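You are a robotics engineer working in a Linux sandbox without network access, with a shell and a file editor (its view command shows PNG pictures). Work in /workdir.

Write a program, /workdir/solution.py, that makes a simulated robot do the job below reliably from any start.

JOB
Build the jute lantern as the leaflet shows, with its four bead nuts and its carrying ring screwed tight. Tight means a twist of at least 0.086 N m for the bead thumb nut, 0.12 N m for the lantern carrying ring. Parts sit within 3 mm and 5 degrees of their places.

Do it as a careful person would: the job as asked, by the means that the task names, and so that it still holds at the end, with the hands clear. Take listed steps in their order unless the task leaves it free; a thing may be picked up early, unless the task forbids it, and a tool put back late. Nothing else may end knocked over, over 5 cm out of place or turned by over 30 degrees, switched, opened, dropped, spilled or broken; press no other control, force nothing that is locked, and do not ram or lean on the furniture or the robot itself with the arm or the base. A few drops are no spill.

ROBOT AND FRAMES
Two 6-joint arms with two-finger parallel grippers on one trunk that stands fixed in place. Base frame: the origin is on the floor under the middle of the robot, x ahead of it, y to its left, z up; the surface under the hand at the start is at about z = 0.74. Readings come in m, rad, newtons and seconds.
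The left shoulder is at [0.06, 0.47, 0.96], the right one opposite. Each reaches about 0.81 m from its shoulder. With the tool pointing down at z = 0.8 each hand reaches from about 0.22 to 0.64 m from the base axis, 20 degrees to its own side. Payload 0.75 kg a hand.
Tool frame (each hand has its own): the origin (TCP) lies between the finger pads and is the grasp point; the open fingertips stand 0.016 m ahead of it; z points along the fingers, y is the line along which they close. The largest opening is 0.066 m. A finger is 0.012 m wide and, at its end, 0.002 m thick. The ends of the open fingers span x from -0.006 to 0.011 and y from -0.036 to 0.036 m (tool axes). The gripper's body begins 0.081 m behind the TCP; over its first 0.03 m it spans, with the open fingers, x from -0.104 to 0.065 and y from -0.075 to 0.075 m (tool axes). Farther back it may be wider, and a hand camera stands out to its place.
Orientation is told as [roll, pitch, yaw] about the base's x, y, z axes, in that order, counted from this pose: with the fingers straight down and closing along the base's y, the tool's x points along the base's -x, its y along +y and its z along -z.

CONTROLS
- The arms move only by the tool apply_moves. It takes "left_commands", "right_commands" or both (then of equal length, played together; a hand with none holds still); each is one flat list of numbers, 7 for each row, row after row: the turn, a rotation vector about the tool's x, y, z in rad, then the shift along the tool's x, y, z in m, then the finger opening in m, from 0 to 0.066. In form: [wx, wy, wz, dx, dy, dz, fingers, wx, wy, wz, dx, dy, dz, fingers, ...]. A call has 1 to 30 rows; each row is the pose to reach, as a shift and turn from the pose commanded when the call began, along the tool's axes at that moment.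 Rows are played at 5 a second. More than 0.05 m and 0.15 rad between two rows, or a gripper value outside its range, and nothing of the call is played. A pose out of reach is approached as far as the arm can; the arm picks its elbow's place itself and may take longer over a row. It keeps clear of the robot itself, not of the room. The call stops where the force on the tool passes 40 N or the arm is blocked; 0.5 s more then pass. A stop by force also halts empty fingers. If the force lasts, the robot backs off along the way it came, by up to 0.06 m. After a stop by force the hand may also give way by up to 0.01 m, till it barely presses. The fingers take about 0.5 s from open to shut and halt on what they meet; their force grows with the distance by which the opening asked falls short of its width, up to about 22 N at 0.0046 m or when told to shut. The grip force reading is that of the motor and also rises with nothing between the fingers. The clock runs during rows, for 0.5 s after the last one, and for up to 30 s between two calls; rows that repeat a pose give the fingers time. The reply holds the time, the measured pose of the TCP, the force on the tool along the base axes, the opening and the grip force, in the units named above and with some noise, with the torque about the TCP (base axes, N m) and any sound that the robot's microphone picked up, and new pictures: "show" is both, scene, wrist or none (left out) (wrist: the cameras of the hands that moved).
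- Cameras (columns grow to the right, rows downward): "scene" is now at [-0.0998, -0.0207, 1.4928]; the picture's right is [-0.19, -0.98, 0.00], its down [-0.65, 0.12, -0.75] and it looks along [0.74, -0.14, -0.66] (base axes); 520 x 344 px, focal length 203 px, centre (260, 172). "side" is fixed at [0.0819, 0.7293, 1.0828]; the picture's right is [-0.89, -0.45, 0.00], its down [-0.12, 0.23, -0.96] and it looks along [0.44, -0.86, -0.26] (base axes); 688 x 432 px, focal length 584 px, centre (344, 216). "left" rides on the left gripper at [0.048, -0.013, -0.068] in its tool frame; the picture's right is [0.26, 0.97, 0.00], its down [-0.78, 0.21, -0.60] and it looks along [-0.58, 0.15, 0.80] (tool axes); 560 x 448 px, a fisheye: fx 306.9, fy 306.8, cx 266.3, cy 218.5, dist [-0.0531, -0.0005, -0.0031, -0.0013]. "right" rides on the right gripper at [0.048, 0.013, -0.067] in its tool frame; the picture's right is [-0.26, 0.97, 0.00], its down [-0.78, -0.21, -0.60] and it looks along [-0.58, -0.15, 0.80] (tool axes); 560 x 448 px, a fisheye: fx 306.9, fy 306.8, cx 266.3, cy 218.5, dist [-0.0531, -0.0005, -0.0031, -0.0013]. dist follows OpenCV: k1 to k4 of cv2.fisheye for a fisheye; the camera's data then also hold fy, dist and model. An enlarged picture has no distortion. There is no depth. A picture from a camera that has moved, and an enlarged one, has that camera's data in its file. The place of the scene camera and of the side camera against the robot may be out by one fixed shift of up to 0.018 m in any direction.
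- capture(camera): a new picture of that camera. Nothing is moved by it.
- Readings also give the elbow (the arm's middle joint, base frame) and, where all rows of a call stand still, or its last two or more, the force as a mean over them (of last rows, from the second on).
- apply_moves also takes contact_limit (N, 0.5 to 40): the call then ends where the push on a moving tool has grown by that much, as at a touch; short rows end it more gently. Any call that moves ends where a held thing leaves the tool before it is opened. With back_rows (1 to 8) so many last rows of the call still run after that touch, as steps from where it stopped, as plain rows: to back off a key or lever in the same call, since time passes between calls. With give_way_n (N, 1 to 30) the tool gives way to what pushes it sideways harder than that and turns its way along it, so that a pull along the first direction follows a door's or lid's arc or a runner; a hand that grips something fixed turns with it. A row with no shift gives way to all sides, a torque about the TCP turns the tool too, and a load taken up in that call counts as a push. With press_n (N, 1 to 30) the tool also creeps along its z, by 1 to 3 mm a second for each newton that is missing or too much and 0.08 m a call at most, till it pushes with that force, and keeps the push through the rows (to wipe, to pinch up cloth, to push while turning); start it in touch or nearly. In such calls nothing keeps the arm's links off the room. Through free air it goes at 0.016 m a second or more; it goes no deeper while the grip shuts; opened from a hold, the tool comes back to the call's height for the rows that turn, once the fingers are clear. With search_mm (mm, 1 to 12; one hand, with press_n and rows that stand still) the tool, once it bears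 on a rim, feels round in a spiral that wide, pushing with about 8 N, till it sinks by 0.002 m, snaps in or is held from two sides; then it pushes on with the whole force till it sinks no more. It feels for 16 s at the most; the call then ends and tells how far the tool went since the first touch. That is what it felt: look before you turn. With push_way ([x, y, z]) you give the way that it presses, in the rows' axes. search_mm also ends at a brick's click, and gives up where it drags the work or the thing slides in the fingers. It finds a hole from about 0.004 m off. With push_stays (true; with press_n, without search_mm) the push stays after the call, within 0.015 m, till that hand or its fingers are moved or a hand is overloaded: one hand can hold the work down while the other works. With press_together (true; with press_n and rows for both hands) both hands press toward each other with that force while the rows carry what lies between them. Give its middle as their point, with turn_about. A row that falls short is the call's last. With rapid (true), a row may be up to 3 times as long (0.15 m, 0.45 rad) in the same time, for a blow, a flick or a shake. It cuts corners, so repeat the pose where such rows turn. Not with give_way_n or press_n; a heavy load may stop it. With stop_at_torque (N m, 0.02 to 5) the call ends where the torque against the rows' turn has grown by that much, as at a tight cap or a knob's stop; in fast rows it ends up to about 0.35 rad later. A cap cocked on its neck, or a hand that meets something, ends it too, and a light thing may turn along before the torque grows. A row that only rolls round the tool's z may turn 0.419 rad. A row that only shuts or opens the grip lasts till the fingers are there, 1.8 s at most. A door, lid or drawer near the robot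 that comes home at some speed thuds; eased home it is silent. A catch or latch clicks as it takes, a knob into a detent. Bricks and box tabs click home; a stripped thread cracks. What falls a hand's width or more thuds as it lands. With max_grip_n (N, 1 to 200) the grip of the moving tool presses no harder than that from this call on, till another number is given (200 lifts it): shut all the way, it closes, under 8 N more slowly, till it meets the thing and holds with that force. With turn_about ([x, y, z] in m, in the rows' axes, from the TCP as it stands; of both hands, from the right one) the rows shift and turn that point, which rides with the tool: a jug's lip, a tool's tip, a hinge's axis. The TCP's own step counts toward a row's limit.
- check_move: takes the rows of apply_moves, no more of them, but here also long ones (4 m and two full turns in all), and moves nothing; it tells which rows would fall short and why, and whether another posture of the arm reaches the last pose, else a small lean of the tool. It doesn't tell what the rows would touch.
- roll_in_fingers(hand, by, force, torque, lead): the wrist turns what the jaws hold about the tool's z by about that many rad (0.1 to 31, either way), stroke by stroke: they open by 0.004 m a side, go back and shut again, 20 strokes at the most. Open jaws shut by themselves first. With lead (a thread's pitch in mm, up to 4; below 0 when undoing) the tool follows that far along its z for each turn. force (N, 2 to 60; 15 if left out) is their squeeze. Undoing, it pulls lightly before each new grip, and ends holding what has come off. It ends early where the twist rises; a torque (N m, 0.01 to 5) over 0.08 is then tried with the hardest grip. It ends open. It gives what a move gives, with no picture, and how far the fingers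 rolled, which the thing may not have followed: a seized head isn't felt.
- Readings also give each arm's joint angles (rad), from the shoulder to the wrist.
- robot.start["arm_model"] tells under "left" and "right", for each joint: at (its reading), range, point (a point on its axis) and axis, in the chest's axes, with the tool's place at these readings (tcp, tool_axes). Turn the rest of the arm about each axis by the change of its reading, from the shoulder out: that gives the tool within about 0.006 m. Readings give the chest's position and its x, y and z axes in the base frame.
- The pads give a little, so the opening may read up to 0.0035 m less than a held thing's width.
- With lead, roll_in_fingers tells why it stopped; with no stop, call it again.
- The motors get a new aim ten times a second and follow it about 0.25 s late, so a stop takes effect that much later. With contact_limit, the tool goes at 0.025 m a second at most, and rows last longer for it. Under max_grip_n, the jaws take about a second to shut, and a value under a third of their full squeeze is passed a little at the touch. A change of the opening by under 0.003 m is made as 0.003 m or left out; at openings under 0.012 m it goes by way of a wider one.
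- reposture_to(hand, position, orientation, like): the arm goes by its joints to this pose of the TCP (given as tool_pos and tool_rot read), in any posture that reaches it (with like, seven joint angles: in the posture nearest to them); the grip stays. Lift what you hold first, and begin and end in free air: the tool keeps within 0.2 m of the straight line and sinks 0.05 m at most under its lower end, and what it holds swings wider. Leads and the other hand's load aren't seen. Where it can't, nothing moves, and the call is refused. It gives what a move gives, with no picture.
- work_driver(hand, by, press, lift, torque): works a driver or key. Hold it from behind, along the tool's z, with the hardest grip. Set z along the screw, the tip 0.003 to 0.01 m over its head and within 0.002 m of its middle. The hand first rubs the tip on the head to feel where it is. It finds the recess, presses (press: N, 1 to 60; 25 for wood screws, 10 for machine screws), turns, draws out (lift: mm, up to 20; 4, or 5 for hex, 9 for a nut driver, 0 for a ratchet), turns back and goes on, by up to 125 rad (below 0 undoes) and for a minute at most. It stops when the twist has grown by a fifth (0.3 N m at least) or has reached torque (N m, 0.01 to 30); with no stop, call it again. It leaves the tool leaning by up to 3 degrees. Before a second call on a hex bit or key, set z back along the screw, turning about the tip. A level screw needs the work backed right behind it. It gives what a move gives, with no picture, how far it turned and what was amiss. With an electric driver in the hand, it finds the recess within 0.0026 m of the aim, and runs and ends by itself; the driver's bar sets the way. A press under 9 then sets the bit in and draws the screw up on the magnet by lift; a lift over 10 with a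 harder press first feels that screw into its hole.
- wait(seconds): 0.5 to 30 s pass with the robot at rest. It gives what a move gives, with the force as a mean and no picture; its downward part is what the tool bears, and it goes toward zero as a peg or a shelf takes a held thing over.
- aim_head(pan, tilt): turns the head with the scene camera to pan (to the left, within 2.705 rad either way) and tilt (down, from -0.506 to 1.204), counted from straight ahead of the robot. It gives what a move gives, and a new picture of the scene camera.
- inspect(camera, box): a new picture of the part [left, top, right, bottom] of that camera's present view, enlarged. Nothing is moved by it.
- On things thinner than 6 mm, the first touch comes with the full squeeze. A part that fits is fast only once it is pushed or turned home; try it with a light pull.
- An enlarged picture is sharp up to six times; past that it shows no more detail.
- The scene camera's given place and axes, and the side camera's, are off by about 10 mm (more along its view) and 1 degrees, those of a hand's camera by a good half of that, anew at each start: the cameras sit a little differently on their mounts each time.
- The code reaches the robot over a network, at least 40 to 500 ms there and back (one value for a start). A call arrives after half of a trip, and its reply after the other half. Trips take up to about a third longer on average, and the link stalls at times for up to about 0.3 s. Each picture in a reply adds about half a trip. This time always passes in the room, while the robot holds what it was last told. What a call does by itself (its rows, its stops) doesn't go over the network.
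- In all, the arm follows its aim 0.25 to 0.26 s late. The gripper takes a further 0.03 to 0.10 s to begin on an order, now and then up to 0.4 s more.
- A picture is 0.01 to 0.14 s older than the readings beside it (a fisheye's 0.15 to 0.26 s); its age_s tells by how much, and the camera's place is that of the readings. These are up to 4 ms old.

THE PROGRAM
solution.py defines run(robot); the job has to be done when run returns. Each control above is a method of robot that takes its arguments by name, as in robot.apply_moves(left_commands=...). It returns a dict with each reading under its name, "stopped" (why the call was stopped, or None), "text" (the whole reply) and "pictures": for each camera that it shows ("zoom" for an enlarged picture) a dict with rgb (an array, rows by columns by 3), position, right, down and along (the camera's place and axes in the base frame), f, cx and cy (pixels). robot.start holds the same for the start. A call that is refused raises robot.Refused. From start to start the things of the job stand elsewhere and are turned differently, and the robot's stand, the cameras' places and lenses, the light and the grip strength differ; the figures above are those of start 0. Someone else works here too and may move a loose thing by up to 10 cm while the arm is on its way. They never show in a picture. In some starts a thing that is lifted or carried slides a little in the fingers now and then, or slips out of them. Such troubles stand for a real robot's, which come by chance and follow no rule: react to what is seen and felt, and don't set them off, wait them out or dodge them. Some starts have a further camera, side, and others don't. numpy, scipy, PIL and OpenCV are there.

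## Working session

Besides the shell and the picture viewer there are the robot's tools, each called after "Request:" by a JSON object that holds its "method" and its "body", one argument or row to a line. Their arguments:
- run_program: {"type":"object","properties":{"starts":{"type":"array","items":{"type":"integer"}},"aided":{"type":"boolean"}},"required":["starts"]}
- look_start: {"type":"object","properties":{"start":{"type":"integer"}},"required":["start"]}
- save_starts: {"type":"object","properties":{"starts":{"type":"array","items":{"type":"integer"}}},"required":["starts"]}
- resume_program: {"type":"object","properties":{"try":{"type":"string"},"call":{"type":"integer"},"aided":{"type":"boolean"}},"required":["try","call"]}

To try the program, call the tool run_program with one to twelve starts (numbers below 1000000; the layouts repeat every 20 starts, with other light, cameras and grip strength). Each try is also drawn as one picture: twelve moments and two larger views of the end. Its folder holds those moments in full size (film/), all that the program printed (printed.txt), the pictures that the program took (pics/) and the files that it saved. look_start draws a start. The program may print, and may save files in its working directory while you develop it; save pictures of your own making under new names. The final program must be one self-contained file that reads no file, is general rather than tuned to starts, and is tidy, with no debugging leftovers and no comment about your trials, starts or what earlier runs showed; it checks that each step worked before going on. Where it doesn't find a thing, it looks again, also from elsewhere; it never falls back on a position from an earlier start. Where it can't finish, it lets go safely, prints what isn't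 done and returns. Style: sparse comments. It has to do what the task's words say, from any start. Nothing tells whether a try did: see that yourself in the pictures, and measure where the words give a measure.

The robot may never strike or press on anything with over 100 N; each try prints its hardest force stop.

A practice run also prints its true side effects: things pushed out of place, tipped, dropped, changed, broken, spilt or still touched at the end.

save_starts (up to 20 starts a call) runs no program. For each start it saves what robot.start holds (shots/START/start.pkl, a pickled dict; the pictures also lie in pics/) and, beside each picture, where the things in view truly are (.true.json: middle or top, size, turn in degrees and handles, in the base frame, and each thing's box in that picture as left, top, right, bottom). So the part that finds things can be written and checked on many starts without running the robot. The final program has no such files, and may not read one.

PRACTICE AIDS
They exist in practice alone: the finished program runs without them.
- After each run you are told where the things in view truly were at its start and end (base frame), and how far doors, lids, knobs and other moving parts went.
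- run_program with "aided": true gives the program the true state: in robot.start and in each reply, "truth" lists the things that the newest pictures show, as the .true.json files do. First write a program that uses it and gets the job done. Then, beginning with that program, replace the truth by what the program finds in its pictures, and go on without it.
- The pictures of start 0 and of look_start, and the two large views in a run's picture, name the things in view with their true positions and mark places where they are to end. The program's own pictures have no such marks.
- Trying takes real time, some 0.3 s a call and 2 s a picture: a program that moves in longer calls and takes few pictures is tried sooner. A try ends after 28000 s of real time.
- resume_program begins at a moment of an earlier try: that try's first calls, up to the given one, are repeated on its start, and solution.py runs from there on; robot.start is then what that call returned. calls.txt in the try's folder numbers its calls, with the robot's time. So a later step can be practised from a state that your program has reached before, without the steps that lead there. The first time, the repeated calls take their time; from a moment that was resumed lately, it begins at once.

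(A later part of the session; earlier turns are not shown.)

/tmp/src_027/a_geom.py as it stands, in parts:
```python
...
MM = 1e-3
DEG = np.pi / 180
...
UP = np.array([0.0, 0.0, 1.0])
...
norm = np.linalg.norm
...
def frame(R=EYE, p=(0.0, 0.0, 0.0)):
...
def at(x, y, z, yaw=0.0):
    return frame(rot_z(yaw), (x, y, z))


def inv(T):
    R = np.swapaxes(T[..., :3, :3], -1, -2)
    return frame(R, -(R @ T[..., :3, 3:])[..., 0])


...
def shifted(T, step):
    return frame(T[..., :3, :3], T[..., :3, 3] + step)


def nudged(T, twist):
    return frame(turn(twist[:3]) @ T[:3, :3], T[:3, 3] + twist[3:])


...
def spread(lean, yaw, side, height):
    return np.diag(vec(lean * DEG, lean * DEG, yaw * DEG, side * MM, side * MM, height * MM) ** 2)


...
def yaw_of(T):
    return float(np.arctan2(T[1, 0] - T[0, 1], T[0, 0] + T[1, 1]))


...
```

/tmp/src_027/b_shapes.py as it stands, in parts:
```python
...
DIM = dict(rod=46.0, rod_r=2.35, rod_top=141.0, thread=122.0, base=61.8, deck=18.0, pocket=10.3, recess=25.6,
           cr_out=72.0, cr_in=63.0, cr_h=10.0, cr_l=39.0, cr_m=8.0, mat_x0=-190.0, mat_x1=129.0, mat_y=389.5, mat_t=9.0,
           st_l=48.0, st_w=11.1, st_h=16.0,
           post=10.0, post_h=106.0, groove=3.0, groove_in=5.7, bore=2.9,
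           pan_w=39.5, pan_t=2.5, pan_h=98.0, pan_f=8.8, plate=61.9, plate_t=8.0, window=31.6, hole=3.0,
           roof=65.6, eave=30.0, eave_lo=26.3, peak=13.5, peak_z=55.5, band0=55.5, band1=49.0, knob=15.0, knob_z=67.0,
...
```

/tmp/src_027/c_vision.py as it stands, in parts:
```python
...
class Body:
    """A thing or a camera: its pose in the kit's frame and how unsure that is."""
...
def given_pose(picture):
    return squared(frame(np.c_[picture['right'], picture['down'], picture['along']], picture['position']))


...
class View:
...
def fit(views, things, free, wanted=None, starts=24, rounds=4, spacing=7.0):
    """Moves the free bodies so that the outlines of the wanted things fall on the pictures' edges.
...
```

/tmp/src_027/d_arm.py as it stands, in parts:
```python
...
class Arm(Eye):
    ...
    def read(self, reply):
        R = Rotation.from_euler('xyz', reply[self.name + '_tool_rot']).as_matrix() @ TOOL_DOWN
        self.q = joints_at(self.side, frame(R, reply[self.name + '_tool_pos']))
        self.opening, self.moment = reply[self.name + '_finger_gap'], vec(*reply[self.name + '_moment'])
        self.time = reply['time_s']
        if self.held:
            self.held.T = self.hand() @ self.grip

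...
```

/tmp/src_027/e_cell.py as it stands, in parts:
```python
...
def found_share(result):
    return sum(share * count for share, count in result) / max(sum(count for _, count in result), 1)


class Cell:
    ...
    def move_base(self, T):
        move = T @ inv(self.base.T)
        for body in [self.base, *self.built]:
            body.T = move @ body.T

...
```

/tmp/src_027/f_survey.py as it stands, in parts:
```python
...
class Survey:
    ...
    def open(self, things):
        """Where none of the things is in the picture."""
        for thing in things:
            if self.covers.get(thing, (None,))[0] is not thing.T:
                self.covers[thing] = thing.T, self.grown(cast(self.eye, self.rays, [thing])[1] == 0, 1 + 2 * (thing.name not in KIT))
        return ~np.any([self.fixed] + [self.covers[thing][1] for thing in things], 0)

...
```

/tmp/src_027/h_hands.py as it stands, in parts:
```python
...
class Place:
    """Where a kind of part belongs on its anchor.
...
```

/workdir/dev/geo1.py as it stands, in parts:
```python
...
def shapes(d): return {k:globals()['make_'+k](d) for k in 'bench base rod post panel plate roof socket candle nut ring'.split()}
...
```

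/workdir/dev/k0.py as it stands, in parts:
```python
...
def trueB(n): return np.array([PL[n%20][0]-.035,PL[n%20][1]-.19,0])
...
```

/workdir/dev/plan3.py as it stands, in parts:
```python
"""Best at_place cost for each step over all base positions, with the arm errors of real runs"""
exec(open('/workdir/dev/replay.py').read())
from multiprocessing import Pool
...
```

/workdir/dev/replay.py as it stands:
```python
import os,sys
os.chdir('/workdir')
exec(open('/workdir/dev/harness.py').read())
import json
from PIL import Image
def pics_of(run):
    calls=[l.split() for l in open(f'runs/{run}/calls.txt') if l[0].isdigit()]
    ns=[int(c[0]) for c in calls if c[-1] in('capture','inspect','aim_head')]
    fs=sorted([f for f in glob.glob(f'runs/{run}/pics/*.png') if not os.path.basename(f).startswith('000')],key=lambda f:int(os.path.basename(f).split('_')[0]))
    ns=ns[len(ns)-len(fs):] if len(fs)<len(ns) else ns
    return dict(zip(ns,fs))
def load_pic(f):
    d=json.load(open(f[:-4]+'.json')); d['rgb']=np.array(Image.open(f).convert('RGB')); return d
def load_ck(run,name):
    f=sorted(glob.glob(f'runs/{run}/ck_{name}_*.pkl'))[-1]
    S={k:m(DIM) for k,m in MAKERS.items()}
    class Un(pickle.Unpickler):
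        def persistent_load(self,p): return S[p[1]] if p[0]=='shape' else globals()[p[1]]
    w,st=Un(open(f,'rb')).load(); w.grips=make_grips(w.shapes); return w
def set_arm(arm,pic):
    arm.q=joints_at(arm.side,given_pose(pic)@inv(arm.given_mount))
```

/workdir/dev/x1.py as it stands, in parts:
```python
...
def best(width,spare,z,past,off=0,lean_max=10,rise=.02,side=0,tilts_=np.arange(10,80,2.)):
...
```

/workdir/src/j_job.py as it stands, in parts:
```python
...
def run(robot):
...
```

```bash
cd /workdir && cat dev/harness.py | head -60; grep -n "def likeliest" -A22 src/*.py; grep -n "def spread" -A6 src/*.py; grep -n "class Body" -A25 src/*.py
```

```text
exec(open('/workdir/dev/plan1.py').read().split("if __name__")[0].replace('Cell(R)','Builder(R)'))
import traceback
cv2.setNumThreads(1)
START=int(os.getcwd().split('start')[-1].split('_')[0]) if 'start' in os.getcwd() else 0
LOG=open('log.txt','w',buffering=1) if 'runs' in os.getcwd() else sys.stdout
STATE=dict(calls=0,t=0,looks=0)
U=np.r_[[DEG]*3,[MM]*3]
def log(*a):
    print(f'[{STATE["calls"]} {STATE["t"]:.0f}s]',*[f'{x:.2f}' if isinstance(x,(float,np.floating)) else x for x in a],file=LOG)
def note(*a):
    log(*a)
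    if a[0]=='TROUBLE' and 'Error' in a[1] or 'LinAlg' in str(a[-1]): traceback.print_exc(file=LOG)
SERVO=[]
_send=Arm.send
def send(self,commands,gap,**o):
    q,c=self.q,self.command
    try: _send(self,commands,gap,**o)
    finally: SERVO.append((STATE['calls'],self.name,q,c,commands[-6:],len(commands),self.q,self.lag.copy(),gap,sys._getframe(2).f_code.co_name,sys._getframe(3).f_code.co_name))
Arm.send=send
class Spy:
    def __init__(s,robot): s.r=robot; s.start=robot.start; s.Refused=robot.Refused; s.last=robot.start
    def __getattr__(s,k):
        f=getattr(s.r,k)
        def g(**kw):
            r=f(**kw); STATE['calls']+=1
            if 'time_s' in r: STATE['t']=r['time_s']
            if 'left_tool_pos' in r: s.last=r
            if r.get('stopped'): log('STOPPED',r['stopped'])
            for line in r.get('text','').split('\n'):
                if k not in('capture','inspect','aim_head') and not line.startswith(('left','right','time_s','chest','head','stopped')) and line.strip(): log('TEXT',line[:200])
            return r
        return g
def pose_text(T): return f'p{T[:3,3]/MM} lean{np.r_[T[:2,2]/DEG]} yaw{yaw_of(T)/DEG:.1f}'
_look=Cell.look
def look(self,eyes,subjects=(),*a,**k):
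    before=[e.camera().T for e in eyes]; was=[s.T for s in subjects]; t=time.process_time()
    r=_look(self,eyes,subjects,*a,**k); STATE['looks']+=1; n=STATE['looks']
    log(f'look{n}',f'q={self.quality:.2f}',*[f'{e.name[0]}{twist_between(T,e.camera().T)/U}' for e,T in zip(eyes,before)],'base',twist_between(frame(),self.base.T)[2:5]/U[2:5],f'{time.process_time()-t:.1f}s')
    for s,T,x in zip(subjects,was,r): log('   ',s.name,f'{x[0]:.2f}/{x[1]}',pose_text(s.T),'d',twist_between(T,s.T)/U)
    if self.views:
        os.makedirs('looks',exist_ok=True); W=self.things()
        sheet([overlay(v,W,self.landmarks+self.built+list(subjects),spacing=9) for v in self.views],f'looks/{n:03d}.jpg',min(3,len(self.views)))
    return r
Cell.look=look
def true_start(w):
    for a in w.arms: a.sync(HOME)
    B=trueB(START)
    pic=w.robot.aim_head(pan=float(np.arctan2(B[1],B[0]+.1)),tilt=0.86)['pictures']['scene']
    w.stand_at(at(*-B)); w.parts=true_parts(w,START)
    cam=Body('scene',shifted(given_pose(pic),-B),cov=spread(1,1,15,15))
    fit([View(pic,cam)],w.things(),[cam],w.landmarks+w.parts,starts=64,rounds=6); cam.cov=cam.cov*9+spread(.1,.1,1,1); w.head.pose=cam
    w.look([w.head],spots=[(vec(0,y,.03),.13) for y in(-.28,0,.28)])
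    w.stand_at(w.head.pose.T@inv(given_pose(pic)))
    log('footing',twist_between(at(*-B),w.trunk.T)/U)
def tune(w,a):
    w.tune(a); log(a.name,'errors',a.errors/np.r_[[DEG]*9,[MM]*3,[DEG]*3,[MM]*3],'mount',twist_between(a.given_mount,a.mount.T)/U)
def P(w,kind): return [p for p in w.parts if p.name==kind]
def guarded(go):
    def run(robot):
        try: go(Spy(robot))
src/i_find.py:203:    def likeliest(self, part, poses, cov, enough=1.0):
src/i_find.py-204-        """Fits the part to the last views from one pose after another and keeps the best; returns the share of it found."""
src/i_find.py-205-        trials = []
src/i_find.py-206-        for part.T in poses:
src/i_find.py-207-            part.cov = cov
src/i_find.py-208-            trials.append((fit(self.views, self.things(), [part], [part], starts=36, rounds=6)[part][0], part.T))
src/i_find.py-209-            if trials[-1][0] > enough:
src/i_find.py-210-                break
src/i_find.py-211-        share, part.T = max(trials, key=first)
src/i_find.py-212-        note('   likeliest', part.name, [round(trial[0], 2) for trial in trials], pose_text(part.T))
src/i_find.py-213-        return share
src/i_find.py-214-
src/i_find.py-215-    def redness(self, part, view):
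src/i_find.py-216-        points = np.c_[tuple(grid([0], np.linspace(-20, 20, 15), np.linspace(30, 70, 15)))] * MM
src/i_find.py-217-        return np.mean(tones(view.sample(carry(part.T, points)))[:, 1] > 0.55)
src/i_find.py-218-
src/i_find.py-219-
src/i_find.py-220-def hollows_shown(view, part, things):
src/i_find.py-221-    """How well the dark spots on the part agree with its holes and grooves (a correlation)."""
src/i_find.py-222-    corners = view.project(carry(part.T, part.shape.corners))
src/i_find.py-223-    pixels = np.c_[tuple(grid(*np.linspace(corners.min(0), corners.max(0), 80).T))]
src/i_find.py-224-    _, owner, paint, rise = cast(view.camera.p, view.rays(pixels), [part] + things)
src/i_find.py-225-    own = (owner == 0) & view.lens.shows(pixels) & ((rise > 0.7) | (part.name != 'post'))
src/a_geom.py:128:def spread(lean, yaw, side, height):
src/a_geom.py-129-    return np.diag(vec(lean * DEG, lean * DEG, yaw * DEG, side * MM, side * MM, height * MM) ** 2)
src/a_geom.py-130-
src/a_geom.py-131-
src/a_geom.py-132-def lean_of(T):
src/a_geom.py-133-    return float(np.arccos(np.clip(T[2, 2], -1, 1)))
src/a_geom.py-134-
src/c_vision.py:4:class Body:
src/c_vision.py-5-    """A thing or a camera: its pose in the kit's frame and how unsure that is."""
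src/c_vision.py-6-
src/c_vision.py-7-    def __init__(self, name, T, shape=None, cov=None):
src/c_vision.py-8-        self.name, self.T, self.shape, self.cov = name, T, shape, cov
src/c_vision.py-9-        self.riders, self.label, self.shown = [], None, 1.0
src/c_vision.py-10-
src/c_vision.py-11-    @property
src/c_vision.py-12-    def p(self):
src/c_vision.py-13-        return self.T[:3, 3]
src/c_vision.py-14-
src/c_vision.py-15-
src/c_vision.py-16-def given_pose(picture):
src/c_vision.py-17-    return squared(frame(np.c_[picture['right'], picture['down'], picture['along']], picture['position']))
src/c_vision.py-18-
src/c_vision.py-19-
src/c_vision.py-20-class Lens:
src/c_vision.py-21-    def __init__(self, picture):
src/c_vision.py-22-        self.f = vec(picture['f'], picture.get('fy', picture['f']))
src/c_vision.py-23-        self.centre = vec(picture['cx'], picture['cy']) - 0.5
src/c_vision.py-24-        self.dist = np.array(picture['dist'], float) if picture.get('model') == 'fisheye' else None
src/c_vision.py-25-        self.size = vec(*picture['rgb'].shape[1::-1])
src/c_vision.py-26-
src/c_vision.py-27-    def bend(self, angle):
src/c_vision.py-28-        return angle * (1 + sum(k * angle ** (2 * i + 2) for i, k in enumerate(self.dist)))
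src/c_vision.py-29-
```

```bash
cd /workdir && cat > /tmp/t_ringyaw.py <<'E'
exec(open('/workdir/dev/replay.py').read())
note=log=lambda *a:None
def measure(run):
    s=int(run.split('start')[1]); B=trueB(s); pics=pics_of(run); w=load_ck('026_start217','16')
    w.move_base(frame()); roof=w.built[-1]
    w.parts=list(w.built)
    kinds={n:os.path.basename(f).split('_')[1][:-4] for n,f in pics.items()}
    groups=[]
    for n in sorted(pics):
        if groups and n==groups[-1][-1]+1: groups[-1].append(n)
        else: groups.append([n])
    two=max(i for i,g in enumerate(groups) if {'left','right'}<={kinds[n] for n in g})
    seat=Place('ring', roof, (0, 0, DIM['knob_z'] + 6.4), [3.6], guides=[roof], slack=1.0).T
    out=[]
    for gs,h in ((groups[two:two+2],0),(groups[-3:],-6*MM)):
        views,cams=[],[]; last=None
        ring=Body('ring',shifted(seat,h*UP),w.shapes['ring'])
        for n in sum(gs,[]):
            pic=load_pic(pics[n])
            if kinds[n] in('left','right'):
                cam=Body(kinds[n],shifted(given_pose(pic),-B),cov=spread(3,3,10,10)); v=View(pic,cam)
                things=[w.bench,w.base,*w.built]; best=[]; T0=cam.T; rnd=np.random.default_rng(0)
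                for k in range(8):
                    cam.cov=spread(3,3,10,10); cam.T=nudged(T0,rnd.multivariate_normal(np.zeros(6),cam.cov)*(k>0)*.7)
                    r=fit([v],things,[cam],things,starts=64,rounds=6); best.append((found_share(r.values()),cam.T))
                    if best[-1][0]>.62: break
                sh,cam.T=max(best,key=first); T1=cam.T
                vs=[v]
                if n+1 in pics and norm(np.subtract(load_pic(pics[n+1])['position'],pic['position']))<.002: vs.append(View(load_pic(pics[n+1]),cam))
                tr=[]
                for y in range(0,180,30):
                    cam.T,cam.cov=T1,spread(.3,.3,1,1); ring.T=shifted(seat,h*UP)@at(0,0,0,y*DEG); ring.cov=spread(.5,12,.8,1)
                    r=fit(vs,things+[ring],[cam,ring],[roof,ring],starts=36,rounds=6); tr.append((r[ring][0],yaw_of(inv(roof.T)@ring.T)/DEG%180,np.sqrt(ring.cov[2,2])/DEG))
                b=max(tr); out.append(f'{"start" if h==0 else "end"} {n} {kinds[n][0]} cam{sh:.2f} ring{b[0]:.2f} yaw {b[1]:.1f}±{b[2]:.1f}')
    print(run,*out,sep='\n   ',flush=True)
measure(sys.argv[1])
E
nproc; time (ls runs | grep 027_ | OPENBLAS_NUM_THREADS=1 xargs -P 4 -n1 python3 /tmp/t_ringyaw.py 2>&1 | tail -120)
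```

```text
2
027_start301
   start 2063 r cam0.64 ring0.76 yaw 165.0±0.8
   start 2065 l cam0.65 ring0.82 yaw 164.6±0.8
   start 2072 r cam0.71 ring0.79 yaw 163.0±1.3
   end 2302 r cam0.62 ring0.76 yaw 162.5±2.1
   end 2307 r cam0.66 ring0.77 yaw 161.3±1.4
027_start305
   start 1530 r cam0.69 ring0.73 yaw 57.4±2.3
   start 1532 l cam0.70 ring0.77 yaw 61.6±0.4
   start 1539 r cam0.72 ring0.72 yaw 61.5±0.6
   end 1779 r cam0.67 ring0.75 yaw 60.9±0.6
   end 1787 r cam0.62 ring0.74 yaw 61.1±0.7
027_start302
   start 2022 l cam0.59 ring0.71 yaw 71.2±1.7
   start 2024 r cam0.61 ring0.82 yaw 76.6±0.5
   start 2030 r cam0.72 ring0.70 yaw 75.3±0.5
   end 2288 r cam0.63 ring0.74 yaw 76.2±0.7
   end 2294 r cam0.65 ring0.76 yaw 76.4±0.7
027_start304
   start 1557 r cam0.68 ring0.75 yaw 7.8±2.5
   start 1559 l cam0.62 ring0.67 yaw 16.8±2.0
   start 1565 r cam0.76 ring0.75 yaw 14.5±0.8
   end 1811 r cam0.60 ring0.73 yaw 15.0±1.2
   end 1819 r cam0.60 ring0.71 yaw 14.4±1.1
027_start308
   start 1835 r cam0.73 ring0.71 yaw 76.4±2.4
   start 1837 l cam0.69 ring0.80 yaw 77.1±0.4
   start 1844 r cam0.71 ring0.72 yaw 75.3±0.6
   end 2114 r cam0.67 ring0.75 yaw 75.5±0.7
   end 2122 r cam0.66 ring0.75 yaw 75.6±0.7
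027_start306
   start 1611 r cam0.76 ring0.73 yaw 75.5±2.9
   start 1613 l cam0.68 ring0.80 yaw 76.7±0.5
   start 1620 r cam0.75 ring0.70 yaw 75.1±0.5
   end 1869 r cam0.63 ring0.74 yaw 74.6±0.7
   end 1875 r cam0.67 ring0.74 yaw 74.6±0.7
027_start312
   start 1714 r cam0.70 ring0.68 yaw 70.3±3.4
   start 1716 l cam0.68 ring0.78 yaw 76.8±0.5
   start 1722 r cam0.70 ring0.70 yaw 75.0±0.5
   end 1975 r cam0.64 ring0.74 yaw 77.6±0.7
   end 1983 r cam0.68 ring0.76 yaw 75.7±0.6
027_start309
   start 1616 r cam0.67 ring0.74 yaw 16.2±1.8
   start 1618 l cam0.62 ring0.76 yaw 17.1±0.6
   start 1624 r cam0.79 ring0.77 yaw 15.7±0.8
   end 1882 r cam0.66 ring0.70 yaw 14.5±1.6
   end 1888 r cam0.63 ring0.74 yaw 14.7±1.3
027_start313
   start 1538 r cam0.71 ring0.70 yaw 54.6±3.5
   start 1540 l cam0.69 ring0.78 yaw 61.1±0.4
   start 1547 r cam0.72 ring0.75 yaw 60.4±0.6
   end 1799 r cam0.62 ring0.76 yaw 60.4±0.7
   end 1805 r cam0.62 ring0.78 yaw 60.7±0.6
027_start314
   start 1561 r cam0.75 ring0.73 yaw 75.6±2.0
   start 1563 l cam0.62 ring0.77 yaw 76.1±0.5
   start 1570 r cam0.75 ring0.72 yaw 74.6±0.5
   end 1797 r cam0.62 ring0.74 yaw 74.4±0.7
   end 1803 r cam0.62 ring0.74 yaw 73.8±0.7
027_start317
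   start 1651 r cam0.69 ring0.67 yaw 11.8±2.8
   start 1653 l cam0.65 ring0.78 yaw 16.5±0.4
   start 1659 l cam0.73 ring0.78 yaw 17.8±1.4
   end 1944 l cam0.73 ring0.78 yaw 16.7±1.1
   end 1951 l cam0.74 ring0.76 yaw 17.0±1.1
027_start318
   start 1519 r cam0.75 ring0.70 yaw 15.0±2.6
   start 1521 l cam0.59 ring0.53 yaw 18.5±2.3
   start 1528 r cam0.77 ring0.77 yaw 15.1±0.6
   end 1668 r cam0.61 ring0.79 yaw 14.8±0.8
   end 1674 r cam0.60 ring0.78 yaw 14.9±0.8
real	0m23.737s
user	0m42.108s
sys	0m1.292s
```

```bash
cd /workdir && cmp solution.py runs/027_start318/solution.py && echo same && python3 -m py_compile solution.py && grep -nE "^(import|from) " solution.py; echo ---; grep -nE "note\(|open\(|truth|pickle|imwrite|np\.(load|save)|TODO|DEBUG|sleep" solution.py; echo ---; grep -n "print(" solution.py; echo ---; grep -nE "^\s*#" solution.py | cut -c1-170; python3 -m pyflakes solution.py 2>&1 | head
```

```text
same
2:import copy
3:import itertools
4:from contextlib import suppress
5:from functools import partial
7:import cv2
8:import numpy as np
9:from scipy.sparse.csgraph import dijkstra
10:from scipy.spatial import ConvexHull
11:from scipy.spatial.transform import Rotation
---
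1278:        weights = plain = (table & self.open(things) & (teal < 0.5))[..., None]
1299:    def open(self, things):
1337:        plain = ~self.grown(~self.open(things) | (self.thing > 0.5))
1343:        free = self.open(things)
1874:            shown, filled = max(survey.match(part, survey.open(others))[2:] for survey in self.surveys)
1895:        spots = [([(survey.match(Body(kind, T, shape), survey.open(things))[0], T)], survey)
1906:            rating, _, part.shown, _ = survey.match(part, survey.open(things))
2000:            looks = [survey.match(trial, survey.open(things[1:]))[0] for survey in surveys]
---
2433:                print(f'The {part.name} is home after {place.turned:.1f} turns; the twist rose by {peak:.2f} N m.')
2461:                print(f'Setback with the {place.kind}: {trouble}.')
2466:                print(f'No clean way out: {trouble}.')
2513:                print(f'The {arm.name} arm stays where it is: {trouble}.')
2523:        print('The lantern is built.')
2526:        print(f'Not done: {trouble}. Still to fit:', ', '.join(f'{n} x {kind}' for kind, n in left.items() if n) or 'nothing')
---
29:# ---------------------------------------------------------------- geometry
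145:# ---------------------------------------------------------------- shapes (given in mm)
147:# Log brightness, red-green and yellow-blue of each surface, and how far its hue may stray.
266:# The stands, pegs and strips that are fixed to the mat.
520:# ---------------------------------------------------------------- matching shapes to pictures
781:# ---------------------------------------------------------------- the arms
788:# Spread of the joints' zero points, of the arm's footing and of the tool's seat, which the cameras then measure.
1020:# ---------------------------------------------------------------- the workplace: routes and looks
1220:# ---------------------------------------------------------------- what lies on the bench
1223:# The range of brightness, red-green and yellow-blue in which each surface shows; other surfaces may look like anything.
1367:# ---------------------------------------------------------------- grips, and the choice among them
1460:# The turns that leave a part as it is; some may also be taken up the other way round.
1510:# ---------------------------------------------------------------- basic skills
1513:# The parts that give in a grip, and the squeeze to hold them with.
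1813:# ---------------------------------------------------------------- finding things
1979:        # Glare may hide a part's colours and still leave its outline.
2065:# ---------------------------------------------------------------- the job
2067:# The cost of a change of grip, and the seconds after which a step is not tried again.
2070:# Pitch and depth of the thread, the turns before the twist is felt for, the squeeze to turn with,
2071:# the rise in twist that shows the part tight, and the step between readings of the twist.
python3.13: No module named pyflakes
```

```bash
cd /workdir && for d in runs/027_*; do echo "$d: $(grep -c 'is home' $d/printed.txt) home; $(tail -1 $d/printed.txt)"; grep -E "Setback|No clean|Not done" $d/printed.txt; done; grep -h "nut is home" runs/027_*/printed.txt | awk '{print $(NF-2)}' | sort | sed -n '1p;$p'; grep -h "ring is home" runs/027_*/printed.txt | awk '{print $(NF-2)}' | sort | tr '\n' ' '
```

```text
runs/027_start301: 5 home; The lantern is built.
Setback with the socket: the socket has tilted in the hand.
Setback with the panel: the left arm does not reach that far.
runs/027_start302: 5 home; The lantern is built.
Setback with the socket: the socket has tilted in the hand.
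Setback with the ring: the right arm was stopped in row 9 (right hand): the held thing left the tool; the commanded pose is now the measured one.
runs/027_start304: 5 home; The lantern is built.
runs/027_start305: 5 home; The lantern is built.
runs/027_start306: 5 home; The lantern is built.
runs/027_start308: 5 home; The lantern is built.
runs/027_start309: 5 home; The lantern is built.
Setback with the socket: the socket is not where it was.
runs/027_start312: 5 home; The lantern is built.
runs/027_start313: 5 home; The lantern is built.
runs/027_start314: 5 home; The lantern is built.
runs/027_start317: 5 home; The lantern is built.
Setback with the candle: the candle has tilted in the hand.
runs/027_start318: 5 home; The lantern is built.
Setback with the nut: the right arm was stopped in row 11 (right hand): the held thing left the tool; the commanded pose is now the measured one.
0.14
0.33
0.11 0.19 0.23 0.26 0.32 0.44 0.48 0.49 0.53 0.54 0.57 0.62 
```

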